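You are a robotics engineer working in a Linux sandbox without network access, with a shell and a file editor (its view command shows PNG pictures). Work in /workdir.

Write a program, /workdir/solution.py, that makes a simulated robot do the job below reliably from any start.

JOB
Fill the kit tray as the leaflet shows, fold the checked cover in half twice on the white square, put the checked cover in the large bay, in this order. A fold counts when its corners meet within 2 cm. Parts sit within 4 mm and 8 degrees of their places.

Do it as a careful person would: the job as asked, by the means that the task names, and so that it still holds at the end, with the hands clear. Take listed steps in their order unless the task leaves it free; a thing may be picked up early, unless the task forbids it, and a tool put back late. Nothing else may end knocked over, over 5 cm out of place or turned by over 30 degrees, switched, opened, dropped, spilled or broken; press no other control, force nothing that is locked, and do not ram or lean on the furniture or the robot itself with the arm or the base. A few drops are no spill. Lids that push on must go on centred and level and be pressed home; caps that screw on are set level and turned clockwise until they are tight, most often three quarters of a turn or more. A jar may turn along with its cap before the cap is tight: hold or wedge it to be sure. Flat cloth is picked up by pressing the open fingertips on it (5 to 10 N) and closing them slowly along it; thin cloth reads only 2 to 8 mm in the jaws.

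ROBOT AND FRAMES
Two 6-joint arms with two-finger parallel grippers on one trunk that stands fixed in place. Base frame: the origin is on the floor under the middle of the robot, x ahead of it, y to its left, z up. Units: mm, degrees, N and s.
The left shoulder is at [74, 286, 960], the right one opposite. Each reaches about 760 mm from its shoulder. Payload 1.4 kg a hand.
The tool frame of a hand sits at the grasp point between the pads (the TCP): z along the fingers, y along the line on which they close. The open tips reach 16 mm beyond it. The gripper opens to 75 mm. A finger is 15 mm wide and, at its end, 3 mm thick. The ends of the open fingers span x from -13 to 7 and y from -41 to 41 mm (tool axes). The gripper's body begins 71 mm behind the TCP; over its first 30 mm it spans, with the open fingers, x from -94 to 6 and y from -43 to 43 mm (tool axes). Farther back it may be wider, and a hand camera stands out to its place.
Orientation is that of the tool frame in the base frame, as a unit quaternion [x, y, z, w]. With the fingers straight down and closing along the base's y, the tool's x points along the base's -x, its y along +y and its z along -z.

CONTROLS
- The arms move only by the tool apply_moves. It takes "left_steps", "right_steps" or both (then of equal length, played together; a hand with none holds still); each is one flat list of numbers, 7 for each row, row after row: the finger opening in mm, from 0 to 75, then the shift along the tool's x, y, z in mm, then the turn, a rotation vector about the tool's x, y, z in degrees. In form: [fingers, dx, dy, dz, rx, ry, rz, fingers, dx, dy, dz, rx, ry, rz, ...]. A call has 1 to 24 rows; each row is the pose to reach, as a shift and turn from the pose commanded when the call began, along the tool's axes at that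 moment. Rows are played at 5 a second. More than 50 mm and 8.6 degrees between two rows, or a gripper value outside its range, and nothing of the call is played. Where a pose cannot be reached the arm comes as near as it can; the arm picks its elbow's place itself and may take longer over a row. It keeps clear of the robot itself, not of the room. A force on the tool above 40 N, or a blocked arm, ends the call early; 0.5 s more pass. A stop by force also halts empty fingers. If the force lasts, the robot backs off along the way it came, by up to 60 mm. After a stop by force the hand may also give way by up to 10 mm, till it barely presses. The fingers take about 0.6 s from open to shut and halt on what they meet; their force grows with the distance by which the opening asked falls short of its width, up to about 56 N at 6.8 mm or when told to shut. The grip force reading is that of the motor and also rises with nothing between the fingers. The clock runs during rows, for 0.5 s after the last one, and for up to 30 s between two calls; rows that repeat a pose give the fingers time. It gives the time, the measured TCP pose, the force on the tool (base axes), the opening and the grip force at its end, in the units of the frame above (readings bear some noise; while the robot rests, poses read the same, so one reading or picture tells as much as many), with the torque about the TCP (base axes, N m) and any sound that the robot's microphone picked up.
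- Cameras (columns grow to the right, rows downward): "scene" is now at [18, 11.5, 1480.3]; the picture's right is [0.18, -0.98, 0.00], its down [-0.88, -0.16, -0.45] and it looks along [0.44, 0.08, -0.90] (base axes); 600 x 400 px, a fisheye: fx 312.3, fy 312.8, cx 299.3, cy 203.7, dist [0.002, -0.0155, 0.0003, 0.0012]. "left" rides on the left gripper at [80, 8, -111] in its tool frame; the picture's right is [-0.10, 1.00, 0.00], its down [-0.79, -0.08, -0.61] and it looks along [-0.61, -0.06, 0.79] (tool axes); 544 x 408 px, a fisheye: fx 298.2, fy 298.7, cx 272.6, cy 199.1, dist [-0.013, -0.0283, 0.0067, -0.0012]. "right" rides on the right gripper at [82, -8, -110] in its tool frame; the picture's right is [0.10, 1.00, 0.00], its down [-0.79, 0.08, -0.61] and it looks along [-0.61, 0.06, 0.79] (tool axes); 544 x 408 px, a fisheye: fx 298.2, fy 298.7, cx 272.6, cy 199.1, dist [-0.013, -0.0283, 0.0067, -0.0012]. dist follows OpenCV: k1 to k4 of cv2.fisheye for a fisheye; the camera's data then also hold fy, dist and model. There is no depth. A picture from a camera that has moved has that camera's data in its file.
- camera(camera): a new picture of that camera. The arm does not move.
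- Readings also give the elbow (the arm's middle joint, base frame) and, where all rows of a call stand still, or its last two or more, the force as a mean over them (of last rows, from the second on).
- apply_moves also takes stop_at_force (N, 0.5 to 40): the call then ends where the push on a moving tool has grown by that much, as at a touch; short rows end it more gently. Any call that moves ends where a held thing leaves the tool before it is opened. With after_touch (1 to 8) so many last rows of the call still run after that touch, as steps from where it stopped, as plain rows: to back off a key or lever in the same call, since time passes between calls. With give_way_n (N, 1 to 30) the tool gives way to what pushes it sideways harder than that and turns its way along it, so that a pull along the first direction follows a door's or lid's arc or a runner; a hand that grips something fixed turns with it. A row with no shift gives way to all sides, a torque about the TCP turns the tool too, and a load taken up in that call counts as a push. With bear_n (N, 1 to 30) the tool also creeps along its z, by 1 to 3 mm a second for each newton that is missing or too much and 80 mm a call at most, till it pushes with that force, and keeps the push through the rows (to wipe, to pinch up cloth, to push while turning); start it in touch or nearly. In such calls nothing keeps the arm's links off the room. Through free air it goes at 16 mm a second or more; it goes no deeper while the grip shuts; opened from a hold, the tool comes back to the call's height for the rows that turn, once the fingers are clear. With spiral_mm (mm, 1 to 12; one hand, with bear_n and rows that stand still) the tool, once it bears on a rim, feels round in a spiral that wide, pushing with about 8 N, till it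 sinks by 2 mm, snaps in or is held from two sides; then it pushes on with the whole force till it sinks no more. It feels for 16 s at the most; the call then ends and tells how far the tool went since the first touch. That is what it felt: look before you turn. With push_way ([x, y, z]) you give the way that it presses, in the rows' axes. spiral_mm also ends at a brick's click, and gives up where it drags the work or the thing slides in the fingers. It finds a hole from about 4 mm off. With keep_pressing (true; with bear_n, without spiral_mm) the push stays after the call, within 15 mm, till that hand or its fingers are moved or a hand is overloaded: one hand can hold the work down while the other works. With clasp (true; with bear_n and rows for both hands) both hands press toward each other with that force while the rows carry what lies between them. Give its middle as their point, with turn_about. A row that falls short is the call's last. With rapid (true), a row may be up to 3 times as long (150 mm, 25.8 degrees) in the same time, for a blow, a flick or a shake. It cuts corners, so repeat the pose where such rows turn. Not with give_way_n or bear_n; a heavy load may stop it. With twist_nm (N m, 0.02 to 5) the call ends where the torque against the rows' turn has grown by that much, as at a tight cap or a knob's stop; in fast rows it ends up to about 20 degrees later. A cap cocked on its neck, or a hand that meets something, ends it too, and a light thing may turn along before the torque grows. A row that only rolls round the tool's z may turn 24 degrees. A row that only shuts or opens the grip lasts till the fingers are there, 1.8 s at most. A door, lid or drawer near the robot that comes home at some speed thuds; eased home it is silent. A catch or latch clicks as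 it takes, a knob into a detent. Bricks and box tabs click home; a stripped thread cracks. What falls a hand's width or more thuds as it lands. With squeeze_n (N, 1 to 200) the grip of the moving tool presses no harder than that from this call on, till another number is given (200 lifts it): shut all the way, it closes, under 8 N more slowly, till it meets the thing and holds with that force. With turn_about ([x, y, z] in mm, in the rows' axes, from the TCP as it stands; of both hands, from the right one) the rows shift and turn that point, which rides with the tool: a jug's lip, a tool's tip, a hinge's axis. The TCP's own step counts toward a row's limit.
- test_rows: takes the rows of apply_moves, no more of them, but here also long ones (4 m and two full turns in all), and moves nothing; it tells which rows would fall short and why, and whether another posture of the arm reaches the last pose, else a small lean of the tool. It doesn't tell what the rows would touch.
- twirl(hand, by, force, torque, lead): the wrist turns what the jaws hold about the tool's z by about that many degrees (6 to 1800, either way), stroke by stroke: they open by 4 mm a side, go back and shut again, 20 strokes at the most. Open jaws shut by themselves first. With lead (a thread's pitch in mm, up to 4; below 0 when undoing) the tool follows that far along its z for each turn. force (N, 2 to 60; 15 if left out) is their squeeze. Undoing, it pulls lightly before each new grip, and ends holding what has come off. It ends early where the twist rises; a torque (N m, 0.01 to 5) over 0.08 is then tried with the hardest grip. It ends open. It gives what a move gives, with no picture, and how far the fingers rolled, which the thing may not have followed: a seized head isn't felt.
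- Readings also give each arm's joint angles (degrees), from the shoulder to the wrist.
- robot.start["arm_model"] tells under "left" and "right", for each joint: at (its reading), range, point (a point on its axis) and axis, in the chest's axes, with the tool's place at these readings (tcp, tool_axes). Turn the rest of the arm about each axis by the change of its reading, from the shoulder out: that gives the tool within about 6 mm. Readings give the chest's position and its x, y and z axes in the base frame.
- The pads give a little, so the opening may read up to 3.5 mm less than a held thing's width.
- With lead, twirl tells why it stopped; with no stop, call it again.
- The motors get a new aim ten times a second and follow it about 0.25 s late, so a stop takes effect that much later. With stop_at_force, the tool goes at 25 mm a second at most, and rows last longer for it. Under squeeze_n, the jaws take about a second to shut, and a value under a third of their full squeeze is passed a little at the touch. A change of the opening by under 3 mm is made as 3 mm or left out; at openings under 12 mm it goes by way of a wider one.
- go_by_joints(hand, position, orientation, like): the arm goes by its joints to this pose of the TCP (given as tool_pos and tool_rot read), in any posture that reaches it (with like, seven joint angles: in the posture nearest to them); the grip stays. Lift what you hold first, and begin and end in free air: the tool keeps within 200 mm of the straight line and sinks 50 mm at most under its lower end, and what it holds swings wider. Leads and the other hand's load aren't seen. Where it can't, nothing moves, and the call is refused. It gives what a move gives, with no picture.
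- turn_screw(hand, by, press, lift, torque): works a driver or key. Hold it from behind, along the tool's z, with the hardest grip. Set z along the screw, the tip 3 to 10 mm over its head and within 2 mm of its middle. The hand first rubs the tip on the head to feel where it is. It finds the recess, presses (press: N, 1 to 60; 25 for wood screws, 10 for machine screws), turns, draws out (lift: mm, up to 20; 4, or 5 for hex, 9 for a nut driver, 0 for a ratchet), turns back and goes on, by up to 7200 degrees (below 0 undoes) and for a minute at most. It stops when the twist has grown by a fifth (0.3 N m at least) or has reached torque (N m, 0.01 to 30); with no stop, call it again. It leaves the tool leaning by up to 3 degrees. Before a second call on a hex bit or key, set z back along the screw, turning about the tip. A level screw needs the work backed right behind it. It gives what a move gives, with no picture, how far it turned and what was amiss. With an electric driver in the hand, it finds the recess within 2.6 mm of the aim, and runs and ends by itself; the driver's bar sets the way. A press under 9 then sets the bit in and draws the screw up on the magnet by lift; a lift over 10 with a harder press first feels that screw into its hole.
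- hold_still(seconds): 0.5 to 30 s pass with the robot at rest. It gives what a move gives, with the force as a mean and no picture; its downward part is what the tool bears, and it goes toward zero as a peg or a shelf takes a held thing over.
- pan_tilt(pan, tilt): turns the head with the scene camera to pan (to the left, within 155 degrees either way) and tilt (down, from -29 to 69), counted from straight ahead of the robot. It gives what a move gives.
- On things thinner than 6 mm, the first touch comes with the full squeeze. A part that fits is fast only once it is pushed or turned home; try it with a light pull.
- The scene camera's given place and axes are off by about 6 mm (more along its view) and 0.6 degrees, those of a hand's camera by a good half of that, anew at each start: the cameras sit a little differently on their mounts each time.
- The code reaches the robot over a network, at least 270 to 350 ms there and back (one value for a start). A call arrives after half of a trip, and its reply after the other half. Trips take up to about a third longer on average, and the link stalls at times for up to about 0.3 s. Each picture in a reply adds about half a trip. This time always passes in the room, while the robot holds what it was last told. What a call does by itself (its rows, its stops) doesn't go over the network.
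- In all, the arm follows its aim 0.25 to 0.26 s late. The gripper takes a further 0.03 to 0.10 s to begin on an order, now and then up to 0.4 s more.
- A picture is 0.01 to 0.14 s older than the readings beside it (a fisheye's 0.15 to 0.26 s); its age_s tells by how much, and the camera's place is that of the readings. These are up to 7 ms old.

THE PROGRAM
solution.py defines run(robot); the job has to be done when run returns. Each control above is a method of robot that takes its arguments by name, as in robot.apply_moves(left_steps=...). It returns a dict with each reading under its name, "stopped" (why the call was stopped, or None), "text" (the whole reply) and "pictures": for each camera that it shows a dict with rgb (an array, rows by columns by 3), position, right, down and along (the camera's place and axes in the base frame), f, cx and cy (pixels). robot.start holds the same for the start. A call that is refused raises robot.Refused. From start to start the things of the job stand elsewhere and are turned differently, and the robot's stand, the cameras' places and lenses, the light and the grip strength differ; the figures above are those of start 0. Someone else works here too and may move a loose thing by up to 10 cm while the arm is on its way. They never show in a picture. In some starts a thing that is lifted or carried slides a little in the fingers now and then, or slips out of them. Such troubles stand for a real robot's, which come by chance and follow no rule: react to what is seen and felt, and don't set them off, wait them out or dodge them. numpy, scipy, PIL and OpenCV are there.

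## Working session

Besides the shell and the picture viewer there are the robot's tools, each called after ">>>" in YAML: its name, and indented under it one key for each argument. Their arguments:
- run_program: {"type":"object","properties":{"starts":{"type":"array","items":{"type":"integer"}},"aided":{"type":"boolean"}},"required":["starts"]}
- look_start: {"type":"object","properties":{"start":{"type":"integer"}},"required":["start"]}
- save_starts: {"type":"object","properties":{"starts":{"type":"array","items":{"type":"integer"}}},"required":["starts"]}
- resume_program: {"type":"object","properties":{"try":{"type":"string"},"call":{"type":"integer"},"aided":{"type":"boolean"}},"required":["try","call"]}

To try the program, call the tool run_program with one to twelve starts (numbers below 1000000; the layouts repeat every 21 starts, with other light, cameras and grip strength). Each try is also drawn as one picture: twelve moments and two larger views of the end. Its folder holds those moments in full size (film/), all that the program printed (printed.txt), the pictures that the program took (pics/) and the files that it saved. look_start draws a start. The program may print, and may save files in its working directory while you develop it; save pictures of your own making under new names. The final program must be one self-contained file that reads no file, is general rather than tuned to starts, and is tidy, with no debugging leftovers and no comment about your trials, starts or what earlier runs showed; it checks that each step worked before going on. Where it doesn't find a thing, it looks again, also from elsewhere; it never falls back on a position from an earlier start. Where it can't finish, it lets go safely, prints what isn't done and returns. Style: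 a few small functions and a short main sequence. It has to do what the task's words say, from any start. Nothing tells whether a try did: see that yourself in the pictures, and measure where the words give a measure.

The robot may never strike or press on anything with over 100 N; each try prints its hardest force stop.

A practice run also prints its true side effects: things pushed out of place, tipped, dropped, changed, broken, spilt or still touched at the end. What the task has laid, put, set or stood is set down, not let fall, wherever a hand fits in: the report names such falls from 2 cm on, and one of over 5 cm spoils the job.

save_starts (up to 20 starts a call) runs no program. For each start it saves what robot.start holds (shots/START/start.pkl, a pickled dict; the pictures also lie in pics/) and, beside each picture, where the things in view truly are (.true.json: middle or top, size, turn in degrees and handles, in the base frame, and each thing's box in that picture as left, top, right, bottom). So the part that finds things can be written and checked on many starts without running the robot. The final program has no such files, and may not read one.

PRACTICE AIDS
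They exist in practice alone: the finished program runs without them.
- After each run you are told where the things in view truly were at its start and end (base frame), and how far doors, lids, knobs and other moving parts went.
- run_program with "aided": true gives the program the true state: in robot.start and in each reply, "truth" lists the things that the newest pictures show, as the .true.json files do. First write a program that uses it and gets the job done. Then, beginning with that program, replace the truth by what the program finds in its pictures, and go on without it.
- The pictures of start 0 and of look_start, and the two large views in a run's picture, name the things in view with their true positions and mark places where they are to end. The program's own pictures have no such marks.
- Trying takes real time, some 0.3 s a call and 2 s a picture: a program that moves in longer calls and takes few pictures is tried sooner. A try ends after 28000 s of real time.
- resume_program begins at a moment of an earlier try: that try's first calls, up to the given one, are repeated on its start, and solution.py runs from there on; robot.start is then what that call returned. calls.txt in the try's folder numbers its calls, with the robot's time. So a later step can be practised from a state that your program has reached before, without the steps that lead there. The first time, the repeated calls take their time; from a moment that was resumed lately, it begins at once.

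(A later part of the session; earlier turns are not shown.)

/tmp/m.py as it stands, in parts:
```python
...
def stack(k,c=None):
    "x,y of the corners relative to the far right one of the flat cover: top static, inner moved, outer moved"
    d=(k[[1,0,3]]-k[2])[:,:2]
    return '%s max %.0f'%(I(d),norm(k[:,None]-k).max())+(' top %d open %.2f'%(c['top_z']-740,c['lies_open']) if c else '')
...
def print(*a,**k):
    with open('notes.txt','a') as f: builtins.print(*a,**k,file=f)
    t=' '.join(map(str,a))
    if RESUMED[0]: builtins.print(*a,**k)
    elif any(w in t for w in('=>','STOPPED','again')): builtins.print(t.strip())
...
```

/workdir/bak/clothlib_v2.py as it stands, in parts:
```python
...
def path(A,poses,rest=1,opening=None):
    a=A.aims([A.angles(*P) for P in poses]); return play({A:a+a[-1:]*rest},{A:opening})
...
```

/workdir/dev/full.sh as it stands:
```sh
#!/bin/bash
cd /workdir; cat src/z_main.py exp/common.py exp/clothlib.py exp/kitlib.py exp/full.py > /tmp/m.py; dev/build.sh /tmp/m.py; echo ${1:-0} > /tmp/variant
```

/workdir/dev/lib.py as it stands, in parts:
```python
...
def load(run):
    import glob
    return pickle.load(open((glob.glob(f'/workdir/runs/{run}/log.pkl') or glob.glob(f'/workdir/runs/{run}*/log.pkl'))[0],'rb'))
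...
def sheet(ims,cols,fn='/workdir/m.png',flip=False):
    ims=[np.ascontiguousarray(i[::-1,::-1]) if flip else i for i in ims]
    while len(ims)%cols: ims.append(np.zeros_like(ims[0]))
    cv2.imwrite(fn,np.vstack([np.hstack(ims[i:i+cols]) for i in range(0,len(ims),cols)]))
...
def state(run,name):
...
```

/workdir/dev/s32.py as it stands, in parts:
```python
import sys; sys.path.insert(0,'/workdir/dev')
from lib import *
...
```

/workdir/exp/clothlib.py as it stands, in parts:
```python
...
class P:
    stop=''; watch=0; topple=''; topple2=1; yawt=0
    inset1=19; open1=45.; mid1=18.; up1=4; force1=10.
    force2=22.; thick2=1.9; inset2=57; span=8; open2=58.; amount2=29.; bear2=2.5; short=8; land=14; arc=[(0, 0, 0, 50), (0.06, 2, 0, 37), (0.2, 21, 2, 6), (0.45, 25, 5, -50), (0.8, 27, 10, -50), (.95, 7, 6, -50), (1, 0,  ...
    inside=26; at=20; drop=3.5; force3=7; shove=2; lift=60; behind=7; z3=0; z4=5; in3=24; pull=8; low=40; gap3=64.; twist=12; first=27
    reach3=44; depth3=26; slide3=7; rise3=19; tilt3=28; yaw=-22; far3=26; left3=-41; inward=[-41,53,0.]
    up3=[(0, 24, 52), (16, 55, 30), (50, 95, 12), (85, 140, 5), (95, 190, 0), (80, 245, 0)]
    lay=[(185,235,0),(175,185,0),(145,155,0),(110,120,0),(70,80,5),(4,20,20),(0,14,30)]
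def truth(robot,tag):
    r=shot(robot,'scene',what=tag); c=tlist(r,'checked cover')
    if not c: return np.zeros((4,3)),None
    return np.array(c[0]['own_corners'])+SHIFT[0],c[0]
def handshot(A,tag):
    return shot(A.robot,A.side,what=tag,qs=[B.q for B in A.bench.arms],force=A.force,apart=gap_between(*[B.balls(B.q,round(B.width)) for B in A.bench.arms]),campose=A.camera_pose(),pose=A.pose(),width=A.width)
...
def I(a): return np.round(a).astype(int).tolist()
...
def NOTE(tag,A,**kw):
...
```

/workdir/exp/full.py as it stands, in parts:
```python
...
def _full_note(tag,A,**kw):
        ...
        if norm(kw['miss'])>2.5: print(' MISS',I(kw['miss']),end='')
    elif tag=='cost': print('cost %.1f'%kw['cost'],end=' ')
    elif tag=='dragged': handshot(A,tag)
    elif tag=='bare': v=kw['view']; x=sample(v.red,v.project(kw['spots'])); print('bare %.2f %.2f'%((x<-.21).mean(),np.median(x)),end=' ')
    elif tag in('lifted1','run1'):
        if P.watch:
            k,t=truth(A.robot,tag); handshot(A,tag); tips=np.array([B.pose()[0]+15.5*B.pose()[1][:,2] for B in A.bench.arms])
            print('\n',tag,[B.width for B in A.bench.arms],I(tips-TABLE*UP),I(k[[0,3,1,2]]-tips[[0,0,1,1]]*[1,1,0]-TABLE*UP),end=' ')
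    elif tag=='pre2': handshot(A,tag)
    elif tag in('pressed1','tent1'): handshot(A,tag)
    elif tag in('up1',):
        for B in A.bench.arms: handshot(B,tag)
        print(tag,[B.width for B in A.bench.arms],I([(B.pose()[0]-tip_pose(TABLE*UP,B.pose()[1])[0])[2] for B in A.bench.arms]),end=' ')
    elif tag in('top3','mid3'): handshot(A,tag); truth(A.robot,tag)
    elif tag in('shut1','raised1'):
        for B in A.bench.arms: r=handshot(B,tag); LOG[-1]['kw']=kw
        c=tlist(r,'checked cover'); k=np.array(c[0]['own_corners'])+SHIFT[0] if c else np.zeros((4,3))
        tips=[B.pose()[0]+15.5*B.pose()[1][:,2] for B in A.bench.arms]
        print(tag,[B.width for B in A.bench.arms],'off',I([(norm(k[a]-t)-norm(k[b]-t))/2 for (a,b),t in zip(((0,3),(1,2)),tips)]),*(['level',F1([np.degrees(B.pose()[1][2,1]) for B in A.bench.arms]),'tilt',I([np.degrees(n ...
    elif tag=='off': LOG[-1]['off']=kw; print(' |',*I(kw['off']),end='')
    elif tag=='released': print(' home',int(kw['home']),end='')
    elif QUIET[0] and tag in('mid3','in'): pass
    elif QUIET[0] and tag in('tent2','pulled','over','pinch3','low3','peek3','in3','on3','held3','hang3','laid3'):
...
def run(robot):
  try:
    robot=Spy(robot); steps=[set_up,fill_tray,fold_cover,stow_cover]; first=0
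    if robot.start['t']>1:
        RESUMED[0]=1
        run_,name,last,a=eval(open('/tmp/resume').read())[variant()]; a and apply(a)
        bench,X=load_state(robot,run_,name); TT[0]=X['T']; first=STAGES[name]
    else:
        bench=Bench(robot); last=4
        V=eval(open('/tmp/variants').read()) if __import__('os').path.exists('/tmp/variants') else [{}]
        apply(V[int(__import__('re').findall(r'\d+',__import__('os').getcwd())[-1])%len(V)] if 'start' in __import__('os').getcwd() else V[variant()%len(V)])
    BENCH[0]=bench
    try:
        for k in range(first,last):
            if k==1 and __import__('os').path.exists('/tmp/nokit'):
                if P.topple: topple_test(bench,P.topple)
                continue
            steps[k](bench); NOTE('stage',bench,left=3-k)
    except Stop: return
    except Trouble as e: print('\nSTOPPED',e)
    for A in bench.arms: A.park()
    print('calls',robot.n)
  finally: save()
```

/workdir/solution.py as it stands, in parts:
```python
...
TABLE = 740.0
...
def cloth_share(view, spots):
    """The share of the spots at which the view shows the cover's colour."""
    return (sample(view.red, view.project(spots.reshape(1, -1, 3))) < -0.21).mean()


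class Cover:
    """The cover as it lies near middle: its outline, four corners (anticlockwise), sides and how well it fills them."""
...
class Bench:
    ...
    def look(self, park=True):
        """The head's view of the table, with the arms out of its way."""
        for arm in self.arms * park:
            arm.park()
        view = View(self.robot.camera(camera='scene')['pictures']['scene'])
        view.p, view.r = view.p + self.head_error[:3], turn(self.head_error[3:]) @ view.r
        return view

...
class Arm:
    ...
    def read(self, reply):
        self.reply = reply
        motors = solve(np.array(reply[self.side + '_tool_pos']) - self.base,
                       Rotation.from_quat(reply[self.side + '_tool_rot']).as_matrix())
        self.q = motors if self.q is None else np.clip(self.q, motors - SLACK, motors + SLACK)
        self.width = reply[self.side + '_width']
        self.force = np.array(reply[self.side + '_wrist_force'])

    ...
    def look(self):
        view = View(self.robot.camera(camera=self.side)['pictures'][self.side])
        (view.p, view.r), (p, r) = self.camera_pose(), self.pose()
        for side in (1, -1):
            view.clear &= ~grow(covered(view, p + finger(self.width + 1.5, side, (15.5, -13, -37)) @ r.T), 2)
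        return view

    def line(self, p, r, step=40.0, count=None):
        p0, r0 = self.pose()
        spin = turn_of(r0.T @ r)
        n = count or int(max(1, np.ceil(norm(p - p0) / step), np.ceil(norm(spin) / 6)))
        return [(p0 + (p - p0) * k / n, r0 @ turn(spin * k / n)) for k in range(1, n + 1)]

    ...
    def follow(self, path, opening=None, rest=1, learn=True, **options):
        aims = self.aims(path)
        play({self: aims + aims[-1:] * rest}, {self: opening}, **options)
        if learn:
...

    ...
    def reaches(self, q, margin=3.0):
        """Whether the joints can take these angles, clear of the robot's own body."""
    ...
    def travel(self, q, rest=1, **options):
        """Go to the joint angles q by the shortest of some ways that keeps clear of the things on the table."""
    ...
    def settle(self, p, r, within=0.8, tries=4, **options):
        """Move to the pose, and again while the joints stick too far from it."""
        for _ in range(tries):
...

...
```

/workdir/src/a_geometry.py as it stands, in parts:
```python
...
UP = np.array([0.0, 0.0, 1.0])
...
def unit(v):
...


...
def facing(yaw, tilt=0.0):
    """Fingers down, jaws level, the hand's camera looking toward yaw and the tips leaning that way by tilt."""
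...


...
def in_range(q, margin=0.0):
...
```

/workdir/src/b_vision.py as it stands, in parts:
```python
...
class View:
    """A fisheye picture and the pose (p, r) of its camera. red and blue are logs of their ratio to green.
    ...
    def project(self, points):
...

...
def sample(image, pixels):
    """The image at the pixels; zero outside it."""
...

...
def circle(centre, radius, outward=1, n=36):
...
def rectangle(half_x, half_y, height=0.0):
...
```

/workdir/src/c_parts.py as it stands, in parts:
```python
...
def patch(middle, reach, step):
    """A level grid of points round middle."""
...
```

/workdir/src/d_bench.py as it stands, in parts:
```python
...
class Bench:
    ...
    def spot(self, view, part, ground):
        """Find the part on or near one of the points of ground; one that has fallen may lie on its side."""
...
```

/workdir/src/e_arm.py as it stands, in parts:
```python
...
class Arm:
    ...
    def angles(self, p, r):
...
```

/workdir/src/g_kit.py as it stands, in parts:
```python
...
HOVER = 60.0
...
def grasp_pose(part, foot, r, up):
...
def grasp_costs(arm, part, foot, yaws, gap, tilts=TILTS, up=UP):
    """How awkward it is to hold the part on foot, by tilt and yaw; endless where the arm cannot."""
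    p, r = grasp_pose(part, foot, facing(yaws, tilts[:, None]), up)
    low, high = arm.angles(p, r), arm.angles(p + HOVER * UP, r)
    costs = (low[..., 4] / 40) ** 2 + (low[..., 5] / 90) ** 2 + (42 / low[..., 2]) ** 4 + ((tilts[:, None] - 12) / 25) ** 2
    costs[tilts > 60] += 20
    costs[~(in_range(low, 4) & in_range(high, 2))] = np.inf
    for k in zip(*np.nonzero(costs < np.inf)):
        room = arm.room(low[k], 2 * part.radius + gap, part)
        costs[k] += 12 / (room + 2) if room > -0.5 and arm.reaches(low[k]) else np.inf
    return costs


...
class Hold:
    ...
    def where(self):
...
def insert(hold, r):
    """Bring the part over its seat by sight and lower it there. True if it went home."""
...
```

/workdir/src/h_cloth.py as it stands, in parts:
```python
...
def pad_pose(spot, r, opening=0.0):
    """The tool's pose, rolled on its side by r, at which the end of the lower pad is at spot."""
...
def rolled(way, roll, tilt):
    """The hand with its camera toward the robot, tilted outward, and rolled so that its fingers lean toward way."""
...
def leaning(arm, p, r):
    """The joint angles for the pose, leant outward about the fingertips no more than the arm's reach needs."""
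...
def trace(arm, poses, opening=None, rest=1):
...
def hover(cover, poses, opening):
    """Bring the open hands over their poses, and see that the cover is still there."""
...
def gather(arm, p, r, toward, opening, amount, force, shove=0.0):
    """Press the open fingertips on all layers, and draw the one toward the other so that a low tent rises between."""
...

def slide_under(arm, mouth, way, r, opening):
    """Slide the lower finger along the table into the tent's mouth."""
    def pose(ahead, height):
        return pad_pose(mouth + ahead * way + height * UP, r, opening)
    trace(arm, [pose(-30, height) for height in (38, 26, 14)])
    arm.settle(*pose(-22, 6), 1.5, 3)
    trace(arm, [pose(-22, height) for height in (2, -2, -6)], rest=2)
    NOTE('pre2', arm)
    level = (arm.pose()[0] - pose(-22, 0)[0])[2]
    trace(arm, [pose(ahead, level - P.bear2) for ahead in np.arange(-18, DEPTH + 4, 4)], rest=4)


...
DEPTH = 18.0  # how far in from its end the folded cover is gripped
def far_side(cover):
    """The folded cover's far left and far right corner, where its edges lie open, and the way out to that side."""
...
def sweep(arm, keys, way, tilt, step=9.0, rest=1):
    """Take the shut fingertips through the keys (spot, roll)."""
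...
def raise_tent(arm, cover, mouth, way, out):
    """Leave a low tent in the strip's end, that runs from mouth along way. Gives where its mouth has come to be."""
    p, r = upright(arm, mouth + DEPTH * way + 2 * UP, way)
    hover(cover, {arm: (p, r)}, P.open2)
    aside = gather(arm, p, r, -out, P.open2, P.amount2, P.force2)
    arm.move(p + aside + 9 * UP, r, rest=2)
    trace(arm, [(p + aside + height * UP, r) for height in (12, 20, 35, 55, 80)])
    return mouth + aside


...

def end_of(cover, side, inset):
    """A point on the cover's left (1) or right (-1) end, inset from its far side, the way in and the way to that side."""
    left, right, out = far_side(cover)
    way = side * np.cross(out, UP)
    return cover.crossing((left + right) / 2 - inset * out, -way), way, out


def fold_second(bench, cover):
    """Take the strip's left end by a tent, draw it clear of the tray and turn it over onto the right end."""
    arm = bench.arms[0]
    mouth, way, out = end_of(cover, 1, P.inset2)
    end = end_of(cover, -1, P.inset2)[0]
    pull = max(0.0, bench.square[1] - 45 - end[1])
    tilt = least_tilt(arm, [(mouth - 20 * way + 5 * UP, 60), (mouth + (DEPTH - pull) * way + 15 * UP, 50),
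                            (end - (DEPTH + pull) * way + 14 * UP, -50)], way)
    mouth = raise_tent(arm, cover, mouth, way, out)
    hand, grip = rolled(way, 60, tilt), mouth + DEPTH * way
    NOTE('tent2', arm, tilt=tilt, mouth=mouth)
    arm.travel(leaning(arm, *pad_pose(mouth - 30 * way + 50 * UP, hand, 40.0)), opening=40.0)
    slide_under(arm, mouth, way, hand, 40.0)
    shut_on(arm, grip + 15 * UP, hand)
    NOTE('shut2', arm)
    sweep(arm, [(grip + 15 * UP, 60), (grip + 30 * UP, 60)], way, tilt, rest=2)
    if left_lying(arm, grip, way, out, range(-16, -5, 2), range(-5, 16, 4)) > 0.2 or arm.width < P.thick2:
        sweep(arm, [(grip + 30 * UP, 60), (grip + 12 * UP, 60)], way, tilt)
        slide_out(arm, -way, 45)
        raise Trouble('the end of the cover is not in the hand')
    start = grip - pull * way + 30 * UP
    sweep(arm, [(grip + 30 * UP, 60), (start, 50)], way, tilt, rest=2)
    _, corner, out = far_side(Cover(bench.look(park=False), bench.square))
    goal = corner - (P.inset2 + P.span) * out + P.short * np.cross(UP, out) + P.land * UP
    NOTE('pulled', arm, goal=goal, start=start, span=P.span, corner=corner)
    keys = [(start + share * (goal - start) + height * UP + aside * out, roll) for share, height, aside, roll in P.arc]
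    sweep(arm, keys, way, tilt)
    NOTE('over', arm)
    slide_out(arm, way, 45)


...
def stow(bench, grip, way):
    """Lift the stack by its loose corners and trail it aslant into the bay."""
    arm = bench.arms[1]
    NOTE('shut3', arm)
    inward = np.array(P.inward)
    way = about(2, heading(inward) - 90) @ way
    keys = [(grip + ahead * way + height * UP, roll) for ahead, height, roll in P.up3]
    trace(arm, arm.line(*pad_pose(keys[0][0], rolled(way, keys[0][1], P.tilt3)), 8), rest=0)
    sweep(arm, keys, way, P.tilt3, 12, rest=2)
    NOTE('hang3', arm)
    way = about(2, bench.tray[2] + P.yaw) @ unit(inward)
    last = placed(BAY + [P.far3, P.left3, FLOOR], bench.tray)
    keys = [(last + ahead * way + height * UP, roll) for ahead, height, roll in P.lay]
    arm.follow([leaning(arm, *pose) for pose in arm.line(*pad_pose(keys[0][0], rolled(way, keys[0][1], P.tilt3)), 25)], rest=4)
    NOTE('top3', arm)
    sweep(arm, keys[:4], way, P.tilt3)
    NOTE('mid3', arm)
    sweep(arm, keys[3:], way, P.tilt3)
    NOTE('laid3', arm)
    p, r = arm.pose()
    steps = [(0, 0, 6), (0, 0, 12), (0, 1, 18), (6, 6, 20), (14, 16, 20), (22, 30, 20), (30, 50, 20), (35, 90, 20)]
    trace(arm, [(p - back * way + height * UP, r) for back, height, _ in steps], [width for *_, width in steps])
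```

```bash
cd /workdir; cat > dev/s33.py <<'EOF'
import sys; sys.path.insert(0,'/workdir/dev')
from lib import *
def mouth_edge(view, mouth, way, out):
    asides, heights = np.arange(-40, 46), np.arange(-14, 20, 0.5)
    for _ in range(2):
        cloth = sample(view.red, view.project(mouth + np.outer(heights, UP)[:, None] + np.outer(asides, out))) < -0.17
        cloth = cv2.morphologyEx(cloth.astype(np.uint8), cv2.MORPH_CLOSE, np.ones((1, 11)))
        edge = np.where(cloth.any(0), heights[cloth.argmax(0)], 20)
        flat = np.median(edge[:22])
        ray = mouth - view.p
        m=mouth
        mouth = mouth - way * flat * (ray @ way) / ray[2]
    return m,asides,edge,flat
ims=[]
for rn in sys.argv[1].split(','):
  L=load(rn); n=0
  for i,l in enumerate(L):
    if l.get('what')=='tent2': kw=l['kw']; t=l
    if l.get('what')=='pre2':
      w=[x for x in L[i:] if x.get('what')=='shut2'][0]['width']
      p,r=l['pose']
      way=unit(r[:,1]*[1,1,0]); way=way*np.sign(-way[1]); out=np.cross(UP,way)
      v=View(l['pic']); v.p,v.r=l['campose']
      m,asides,edge,flat=mouth_edge(v,kw['mouth'],way,out)
      e=edge-flat
      room=np.array([e[k-5:k+6].min() for k in range(28,62)]); A=asides[28:62]
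      k=np.argmax(np.minimum(room,5.5)-abs(A-4)/30); a=-A[k]
      g=np.stack(np.meshgrid(np.arange(-45,45,.3),np.arange(28,-10,-.3)),-1)
      im=sample(v.rgb,v.project(m-g[...,:1]*out+g[...,1:]*UP))[...,::-1]; im=np.ascontiguousarray(np.clip(im*1.1,0,255).astype(np.uint8))
      P_=lambda x,z:(int((x+45)/.3),int((28-z)/.3))
      cv2.rectangle(im,P_(a-7.5,0),P_(a+7.5,3),(0,0,255),1)
      for x,z in zip(asides,edge): cv2.circle(im,P_(-x,z),1,(255,0,255),-1)
      cv2.putText(im,rn[:3]+' '+rn[9:]+' w%.1f d%.0f a%d room %.1f'%(w,(m-kw['mouth'])@way,A[k],room[k]),(3,14),0,.5,(255,0,0),1); ims.append(im)
sheet(ims,6)
EOF
python3 dev/s33.py $(ls -d runs/163_start* runs/162_start* | sed 's/runs.//' | tr '\n' ',' | sed 's/,$//')
```

```text
(no output)
```

View /workdir/m.png

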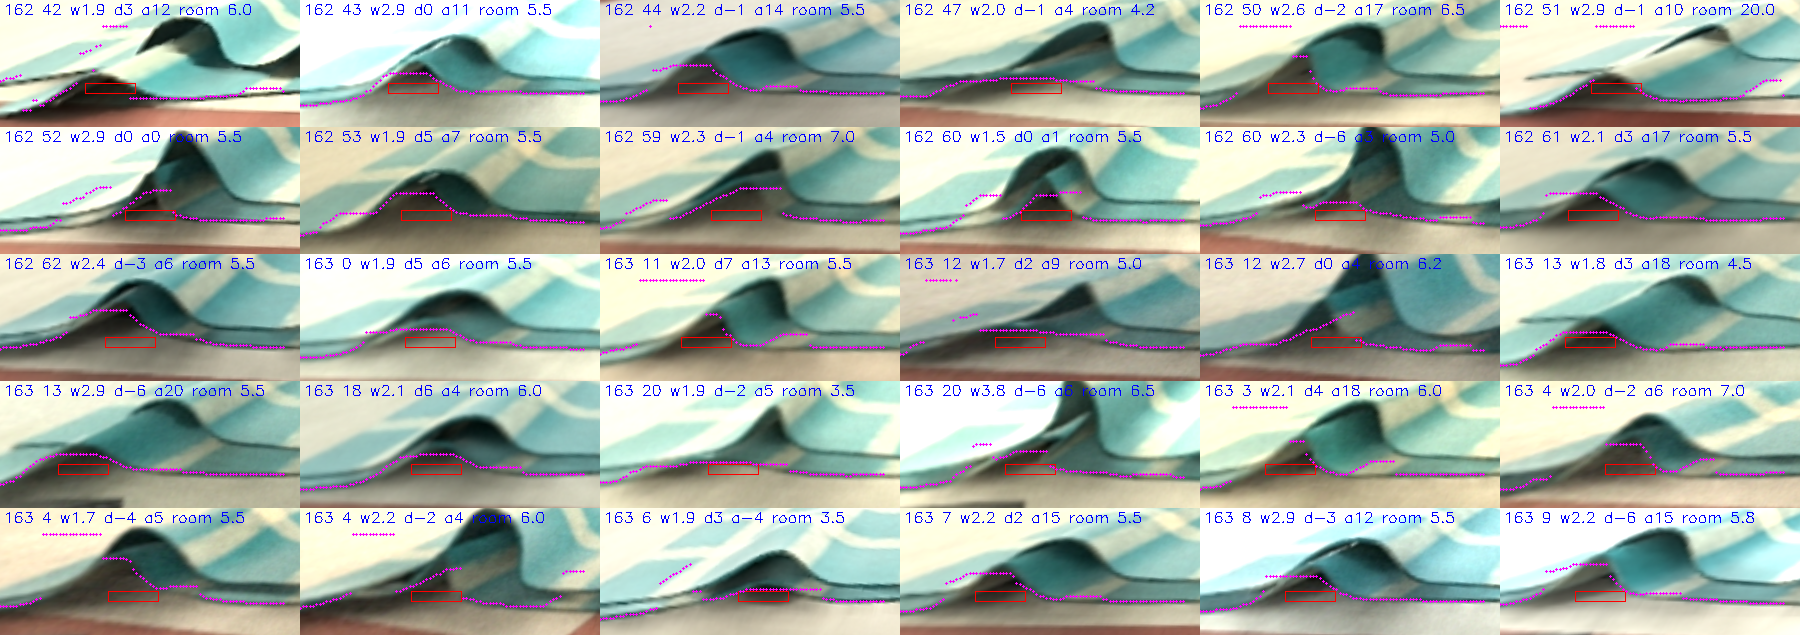

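```bash
cd /workdir; cat > dev/s34.py <<'EOF'
import sys; sys.path.insert(0,'/workdir/dev')
from lib import *
b=state('163_start18','ready'); arm=b.arms[1]; part=[p for p in b.parts if p.name=='pincushion'][0]
print(part.radius,part.height,part.grip,arm.errors,b.tray,b.leaflet)
for x in (729,732,735,738,741,744):
  part.foot=np.array([x,-133,740.]); s=''
  for tilt in (56,58,60,62,64):
    for yaw in (10,20,30):
      p,r=grasp_pose(part,part.foot,facing(yaw,tilt),UP); q=arm.angles(p,r); h=arm.angles(p+HOVER*UP,r)
      if q[2]>20: s+=' t%d y%d el%.0f/%.0f room %.0f ok%d|'%(tilt,yaw,q[2],h[2],arm.room(q,2*part.radius+20,part),in_range(q,4))
  print(x,s)
L=load('163_start18')
for l in L:
    if l.get('what') in('look','survey','plan'): print(l['what'],{k:v for k,v in l.items() if k in('foot','name')})
EOF
python3 dev/s34.py; grep -n "def solve" -A28 src/a_geometry.py; grep -n "def clearance" -A22 src/d_bench.py
```

```text
24 45 24 [ -0.45  -0.36  -0.17  -5.8    1.48  -3.34 -29.89  -7.84   4.22  -0.08  -0.14   0.66   0.53   0.58   0.64   0.08  -0.16   0.09] [ 317.64 -178.51   -0.18] [699. 146.   9.]
729  t58 y10 el32/31 room 4 ok1| t58 y20 el31/30 room 4 ok1| t60 y10 el40/39 room 2 ok1| t60 y20 el39/39 room 2 ok1| t60 y30 el32/31 room 2 ok1| t62 y10 el47/47 room -2 ok1| t62 y20 el47/47 room -2 ok1| t62 y30 el41/41 room -2 ok1| t64 y10 el51/52 room -7 ok1| t64 y20 el51/51 room -7 ok1| t64 y30 el46/46 room -7 ok1|
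732  t58 y10 el28/26 room 4 ok1| t58 y20 el27/25 room 4 ok1| t60 y10 el37/36 room 2 ok1| t60 y20 el36/36 room 2 ok1| t60 y30 el28/26 room 2 ok1| t62 y10 el45/45 room -2 ok1| t62 y20 el45/45 room -2 ok1| t62 y30 el39/38 room -2 ok1| t64 y10 el49/50 room -7 ok1| t64 y20 el48/49 room -7 ok1| t64 y30 el43/44 room -7 ok1|
735  t58 y10 el21/17 room 4 ok0| t60 y10 el33/33 room 2 ok1| t60 y20 el33/32 room 2 ok1| t60 y30 el21/17 room 2 ok0| t62 y10 el43/43 room -2 ok1| t62 y20 el42/42 room -2 ok1| t62 y30 el35/35 room -2 ok1| t64 y10 el47/47 room -7 ok1| t64 y20 el46/47 room -7 ok1| t64 y30 el40/41 room -7 ok1|
738  t60 y10 el29/28 room 2 ok1| t60 y20 el28/27 room 2 ok1| t62 y10 el40/40 room -2 ok1| t62 y20 el39/39 room -2 ok1| t62 y30 el32/31 room -2 ok1| t64 y10 el44/45 room -7 ok1| t64 y20 el44/45 room -7 ok1| t64 y30 el37/38 room -7 ok1|
741  t60 y10 el24/22 room 2 ok0| t60 y20 el22/20 room 2 ok0| t62 y10 el37/37 room -2 ok1| t62 y20 el36/36 room -2 ok1| t62 y30 el27/27 room -2 ok1| t64 y10 el42/43 room -7 ok1| t64 y20 el41/42 room -7 ok1| t64 y30 el34/35 room -7 ok1|
744  t62 y10 el34/34 room -2 ok1| t62 y20 el33/33 room -2 ok1| t64 y10 el39/40 room -7 ok1| t64 y20 el38/39 room -7 ok1| t64 y30 el30/31 room -7 ok1|
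survey {}
look {'name': 'pincushion', 'foot': array([ 728.62, -133.39,  740.  ])}
survey {}
look {'name': 'pincushion', 'foot': array([ 728.62, -133.39,  740.  ])}
survey {}
look {'name': 'pincushion', 'foot': array([ 728.62, -133.39,  740.  ])}
survey {}
look {'name': 'pincushion', 'foot': array([ 728.62, -133.39,  740.  ])}
95:def solve(p, r):
96-    """The joint angles that put the TCP at p from the shoulder; a straight arm where it is too far."""
97-    w = p - r @ WRIST
98-    yaw = heading(w)
99-    m = about(2, -yaw) @ r @ DOWN
100-    pitch, side, roll = np.degrees([np.arctan2(m[..., 0, 2], m[..., 2, 2]), -np.arcsin(np.clip(m[..., 1, 2], -1, 1)),
101-                                    np.arctan2(m[..., 1, 0], m[..., 1, 1])])
102-    out, up = norm(w[..., :2]) - 20 + 74 * np.sin(np.radians(pitch)), w[..., 2] + 74 * np.cos(np.radians(pitch))
103-    fore = norm(FOREARM)
104-    bend = np.arccos(np.clip((out ** 2 + up ** 2 - UPPER_ARM ** 2 - fore ** 2) / (2 * UPPER_ARM * fore), -1, 1))
105-    lift = np.degrees(np.arctan2(out, up) - np.arctan2(fore * np.sin(bend), UPPER_ARM + fore * np.cos(bend)))
106-    elbow = np.degrees(bend + np.arctan2(FOREARM[2], FOREARM[0]))
107-    return np.stack([yaw, lift, elbow, pitch + 180 - lift - elbow, side, roll], -1)
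108-
109-
110-def in_range(q, margin=0.0):
111-    return ((q > LOWEST + margin) & (q < HIGHEST - margin)).all(-1)
115:    def clearance(self, balls, but=None):
116-        """The least room that the balls leave to the table and all on it but one part."""
117-        points, radii = balls[:, :3] - TABLE * UP, balls[:, 3]
118-        room = points[:, 2]
119-        if self.tray is not None:
120-            posts = self.posts(but)
121-            offset, span = points[:, None, :2] - posts[:, :2], posts[:, 2:4] - posts[:, :2]
122-            share = np.clip((offset * span).sum(2) / ((span * span).sum(1) + 1e-9), 0, 1)
123-            beside, above = norm(offset - share[..., None] * span) - posts[:, 4], points[:, 2:] - posts[:, 5]
124-            gaps = np.where((beside > 0) & (above > 0), np.hypot(beside, above), np.maximum(beside, above))
125-            own = (balls[:, :3] - at(self.leaflet)) @ about(2, self.leaflet[2])
126-            front = (own - LEAFLET[0]) @ LEAFLET_FRONT
127-            stand = np.max([front, abs(own[:, 1]) - LEAFLET[1, 1], own[:, 2] - LEAFLET[2, 2]], 0)
128-            room = np.min([room, gaps.min(1), stand - 8], 0)
129-        return (room - radii).min()
```

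```bash
cd /workdir; grep -n "def spot" -A26 src/d_bench.py; grep -n "def fit_resting" -A22 src/c_parts.py; cat > dev/s35.py <<'EOF'
import sys; sys.path.insert(0,'/workdir/dev')
from lib import *
b=state('163_start18','ready'); arm=b.arms[1]; part=[p for p in b.parts if p.name=='pincushion'][0]
L=load('163_start18')
for l in L:
    if l.get('what')=='look':
        v=View(l['pic']); print(l.keys())
        if 'campose' in l: v.p,v.r=l['campose']
        part.foot=l['foot'].copy(); part.up=UP
        print(b.spot(v,part,patch(part.foot,120,4)),part.foot,part.up, v.p)
EOF
python3 dev/s35.py; grep -n "'look'" exp/kitlib.py | cut -c1-260; grep -n "^def pic" -A3 exp/common.py
```

```text
67:    def spot(self, view, part, ground):
68-        """Find the part on or near one of the points of ground; one that has fallen may lie on its side."""
69-        usable = ~covered(view, self.cover) if 'teal' in part.name else 1.0
70-
71-        def best(feet, ups=UP):
72-            scores = part.match(view, feet, ups, usable)
73-            return scores.max(), feet[scores.argmax()], np.broadcast_to(ups, feet.shape)[scores.argmax()]
74-        ground = self.grounded(ground)
75-        ground = ground[~self.behind_leaflet(view.p, ground + part.height / 2 * UP)]
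76-        if not len(ground):
77-            return False
78-        found = [best(patch(best(ground)[1], 6, 1.5))]
79-        if part.fallen:
80-            found.append(best(*part.sideways(view, ground, usable)))
81-        NOTE('spot', None, part=part, score=max(x[0] for x in found), found=found)
82-        fits = []
83-        for score, foot, up in found:
84-            if score > 0.3 and norm(foot - view.p) < 400:
85-                step = 4 / max(0.28, unit(view.p - foot - part.grip * up)[2])
86-                foot, up, count = part.fit_resting(view, [foot], up, step * np.arange(-2, 3))
87-                fits.append((score + count / 150, foot, up))
88-            elif score > 0.3:
89-                fits.append((score, foot, up))
90-        if not fits:
91-            return False
92-        NOTE('fits', None, fits=fits, view=view, part=part)
93-        _, foot, part.up = max(fits, key=lambda fit: fit[0])
93:    def fit_resting(self, view, feet, up, depths):
94-        """The best fit of the part, standing or lying, near one of feet or so much farther from the camera."""
95-        starts = [foot + depth * unit(foot + self.grip * up - view.p) for foot in feet for depth in depths]
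96-        fits = [self.fit(view, start, up, np.diag([4, 4, 2, 0.3, 0.3, 6 * lying(up)])) for start in starts]
97-        foot, leant, count = max(fits, key=lambda fit: fit[2] - norm(fit[0] - feet[0]))
98-        return foot, unit(leant * [1, 1, 0]) if lying(up) else UP, count
99-
100-    def sideways(self, view, ground, usable):
101-        """Feet and ups of the part as it might lie on its side where the ground shows most of its colour."""
102-        middles, ups = ground + self.radius * UP, about(2, np.arange(0, 360, 10))[..., 0]
103-        likeness = sample(blur(tinted(view, *self.bands[0].tint) * usable, 3), view.project(middles[None]))[0]
104-        middles = middles[likeness.argsort()[-250:]]
105-        return (middles[:, None] - self.height / 2 * ups).reshape(-1, 3), np.tile(ups, (len(middles), 1))
106-
107-
108-def lying(up):
109-    return up[2] < 0.5
110-
111-
112-def covered(view, points):
113-    """The pixels behind the convex shape that the points span."""
114-    hull = cv2.convexHull(view.project(points).astype(np.int32))
115-    return cv2.fillConvexPoly(np.zeros(view.light.shape, np.uint8), hull, 1) > 0
dict_keys(['what', 'side', 'pic', 'name', 'foot', 'pose'])
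True [ 737.04 -131.37  731.02] [0. 0. 1.] [ 553.23 -240.97  833.81]
dict_keys(['what', 'side', 'pic', 'name', 'foot', 'pose'])
True [ 735.33 -131.79  731.92] [0. 0. 1.] [ 551.65 -244.19  833.59]
dict_keys(['what', 'side', 'pic', 'name', 'foot', 'pose'])
True [ 737.07 -130.23  731.27] [0. 0. 1.] [ 548.76 -245.12  834.25]
dict_keys(['what', 'side', 'pic', 'name', 'foot', 'pose'])
True [ 737.74 -130.02  731.08] [0. 0. 1.] [ 547.59 -245.96  829.48]
10:    elif tag=='look': LOG.append(dict(what=tag,side=A.side,pic=pic(kw['view']),name=kw['part'].name,foot=kw['part'].foot,pose=A.pose()))
```

```bash
cd /workdir; mkdir -p bak/src_0745; cp src/* bak/src_0745/; cp exp/clothlib.py bak/clothlib_0745.py; python3 - <<'EOF'
import re
def sub(f,a,b):
    t=open(f).read(); assert t.count(a)==1,(f,a,t.count(a)); open(f,'w').write(t.replace(a,b))
sub('src/g_kit.py','''    p, r = grasp_pose(part, foot, facing(yaws, tilts[:, None]), up)
''','''    p, r = grasp_pose(part, foot + max(0, TABLE - foot[2]) * UP, facing(yaws, tilts[:, None]), up)
''')
sub('src/h_cloth.py','''def slide_under(arm, mouth, way, r, opening):
    """Slide the lower finger along the table into the tent's mouth."""
    def pose(ahead, height):
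        return pad_pose(mouth + ahead * way + height * UP, r, opening)
    trace(arm, [pose(-30, height) for height in (38, 26, 14)])
    arm.settle(*pose(-22, 6), 1.5, 3)
    trace(arm, [pose(-22, height) for height in (2, -2, -6)], rest=2)
    NOTE('pre2', arm)
    level = (arm.pose()[0] - pose(-22, 0)[0])[2]
    trace(arm, [pose(ahead, level - P.bear2) for ahead in np.arange(-18, DEPTH + 4, 4)], rest=4)
''','''def find_mouth(view, mouth, way, out):
    """Where near mouth the cloth's lower edge leaves room for a finger, and how high that room is."""
    asides, heights = np.arange(-40, 46), np.arange(-14, 20, 0.5)
    for _ in range(2):
        cloth = sample(view.red, view.project(mouth + np.outer(heights, UP)[:, None] + np.outer(asides, out))) < -0.17
        cloth = cv2.morphologyEx(cloth.astype(np.uint8), cv2.MORPH_CLOSE, np.ones((1, 11)))
        edge = np.where(cloth.any(0), heights[cloth.argmax(0)], 20)
        flat, ray = np.median(edge[:22]), mouth - view.p
        mouth = mouth - way * np.clip(flat * (ray @ way) / ray[2], -8, 8)
    room = np.array([edge[k - 5:k + 6].min() - flat for k in range(32, 60)])
    best = (np.minimum(room, 5.5) - abs(asides[32:60] - 4) / 30).argmax()
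    return mouth + asides[32 + best] * out, room[best]


def slide_under(arm, mouth, way, out, r, opening):
    """Slide the lower finger along the table into the tent's mouth. Gives where that mouth is."""
    def pose(ahead, height):
        return pad_pose(mouth + ahead * way + height * UP, r, opening)
    trace(arm, [pose(-30, height) for height in (38, 26, 14)])
    arm.settle(*pose(-22, 6), 1.5, 3)
    seen, room = find_mouth(arm.look(), mouth, way, out)
    NOTE('mouth', arm, room=room, aside=(seen - mouth) @ out, ahead=(seen - mouth) @ way)
    mouth = mouth + P.centre * ((seen - mouth) @ out) * out + P.deeper * ((seen - mouth) @ way) * way
    arm.settle(*pose(-22, 6), 1.5, 2)
    trace(arm, [pose(-22, height) for height in (2, -2, -6)], rest=2)
    NOTE('pre2', arm)
    level = (arm.pose()[0] - pose(-22, 0)[0])[2]
    for aheads in P.aheads:
        trace(arm, [pose(ahead, level - P.bear2) for ahead in aheads], rest=2)
        NOTE('slid2', arm, level=level, at=arm.pose()[0] - pose(0, level)[0], axes=np.array([way, out, UP]))
    return mouth
''')
sub('src/h_cloth.py','''mouth + DEPTH * way + 2 * UP, way)
    hover(cover, {arm: (p, r)}, P.open2)
    aside = gather(arm, p, r, -out, P.open2, P.amount2, P.force2)
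''','''mouth + P.edge2 * way + 2 * UP, way)
    hover(cover, {arm: (p, r)}, P.open2)
    aside = gather(arm, p, r, -out, P.open2, P.amount2, P.force2)
    NOTE('gathered', arm, aside=aside @ out)
''')
sub('src/h_cloth.py','''    mouth = raise_tent(arm, cover, mouth, way, out)
    hand, grip = rolled(way, 60, tilt), mouth + DEPTH * way
    NOTE('tent2', arm, tilt=tilt, mouth=mouth)
    arm.travel(leaning(arm, *pad_pose(mouth - 30 * way + 50 * UP, hand, 40.0)), opening=40.0)
    slide_under(arm, mouth, way, hand, 40.0)
''','''    mouth, hand = raise_tent(arm, cover, mouth, way, out), rolled(way, 60, tilt)
    NOTE('tent2', arm, tilt=tilt, mouth=mouth)
    arm.travel(leaning(arm, *pad_pose(mouth - 30 * way + 50 * UP, hand, 40.0)), opening=40.0)
    grip = slide_under(arm, mouth, way, out, hand, 40.0) + DEPTH * way
''')
sub('src/h_cloth.py','''    _, corner, out = far_side(Cover(bench.look(park=False), bench.square))
    goal = corner - (P.inset2 + P.span) * out + P.short * np.cross(UP, out) + P.land * UP
''','''    NOTE('under', arm, share=hangs_under(arm))
    inset = P.inset2 + P.span - (grip - mouth) @ out
    _, corner, out = far_side(Cover(bench.look(park=False), bench.square))
    goal = corner - inset * out + P.short * np.cross(UP, out) + P.land * UP
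''')
sub('src/h_cloth.py','''def end_of(cover, side, inset):''','''def hangs_under(arm):
    """How much cloth the camera of the rolled hand sees just under its lower fingertip."""
    view, (p, r) = arm.look(), arm.pose()
    return cloth_share(view, p + np.array(list(product([0], -np.sign(r[2, 1]) * np.arange(9, 17, 2), range(-4, 13, 2)))) @ r.T)


def end_of(cover, side, inset):''')
sub('src/h_cloth.py','''    arm.follow([leaning(arm, *pose) for pose in arm.line(*pad_pose(keys[0][0], rolled(way, keys[0][1], P.tilt3)), 25)], rest=4)
    NOTE('top3', arm)
    sweep(arm, keys[:4], way, P.tilt3)
    NOTE('mid3', arm)
    sweep(arm, keys[3:], way, P.tilt3)
''','''    tilt = next((tilt for tilt in range(P.tilt3, 8, -5) if all(
        arm.reaches(leaning(arm, *pad_pose(spot - [4, 0, 0], rolled(way, roll, tilt))), 0) for spot, roll in keys)), 8)
    trace(arm, arm.line(*pad_pose(keys[0][0], rolled(way, keys[0][1], tilt)), 25), rest=4)
    NOTE('top3', arm, tilt3=tilt)
    sweep(arm, keys, way, tilt)
''')
sub('exp/clothlib.py','bear2=2.5;','bear2=3.5; centre=1; deeper=1; edge2=18; aheads=[(-18,-14,-10,-6,-3),(0,3),(6,9),(12,15,18,18)];')
sub('exp/clothlib.py','behind=7; z3=0;','behind=10; z3=1;')
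sub('exp/full.py','''    elif tag=='pre2': handshot(A,tag)
''','''    elif tag=='pre2': handshot(A,tag)
    elif tag=='mouth': print('mouth room %.1f aside %.0f ahead %.0f'%(kw['room'],kw['aside'],kw['ahead']),end=' ')
    elif tag=='slid2':
        r=handshot(A,tag); print(I(kw['axes']@kw['at']),end='')
    elif tag=='gathered': handshot(A,tag); print('gathered %.0f w%.0f'%(kw['aside'],A.width),end=' ')
    elif tag=='under': print('under %.2f'%kw['share'],end=' ')
''')
sub('exp/full.py','''handshot(A,tag); truth(A.robot,tag)''','''print('tilt3',kw['tilt3'],end=' ')''')
V=[{} for _ in range(21)]
V0=dict(centre=0,stop='two'); V1=dict(centre=1,stop='two'); V2=dict(centre=0,open2=66.,amount2=28.,edge2=11,inset2=60,stop='two'); V3=dict(centre=1,open2=66.,amount2=28.,edge2=11,inset2=60,stop='two')
for k,v in {0:V3,6:V1,4:V3,12:V2,20:V3,18:dict(V1,topple='pincushion',topple2=0),9:V0,7:V1,3:V3,11:dict(V2,stop=''),8:V2,5:V0}.items(): V[k]=v
open('/tmp/variants','w').write(repr(V))
EOF
dev/full.sh; python3 -c "
import ast;ast.parse(open('/workdir/solution.py').read())"; python3 -m pyflakes solution.py 2>/dev/null | head; python3 - <<'EOF'
import sys; sys.path.insert(0,'/workdir/dev')
from lib import *
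for rn in ('163_start0','163_start6','157_start24','157_start31','158_start33','163_start18','162_start60'):
  for l in load(rn):
    if l.get('what')=='pulled':
      v=View(l['pic']); v.p,v.r=l['campose']
      class A: look=lambda: v; pose=lambda: l['pose']
      print(rn,hangs_under(A))
    if l.get('what')=='tent2': kw=l['kw']
    if l.get('what')=='pre2':
      v=View(l['pic']); v.p,v.r=l['campose']; p,r=l['pose']
      way=unit(r[:,1]*[1,1,0]); way=way*np.sign(-way[1]); out=np.cross(UP,way)
      m,room=find_mouth(v,kw['mouth'],way,out); print((m-kw['mouth'])@out,(m-kw['mouth'])@way,room)
EOF
```

```text
2222 solution.py
5.999999999975233 4.827669913509339 5.5
163_start0 0.2222222222222222
-3.9999999999839058 2.659840886275195 3.5
163_start6 0.6666666666666666
157_start24 0.3055555555555556
157_start31 0.3333333333333333
158_start33 0.1388888888888889
3.9999999999837885 5.901994251881613 6.0
163_start18 0.0
0.9999999999959411 -2.855858570711152e-14 5.5
2.9999999999878995 -4.781026158576723 5.0
162_start60 0.0
```

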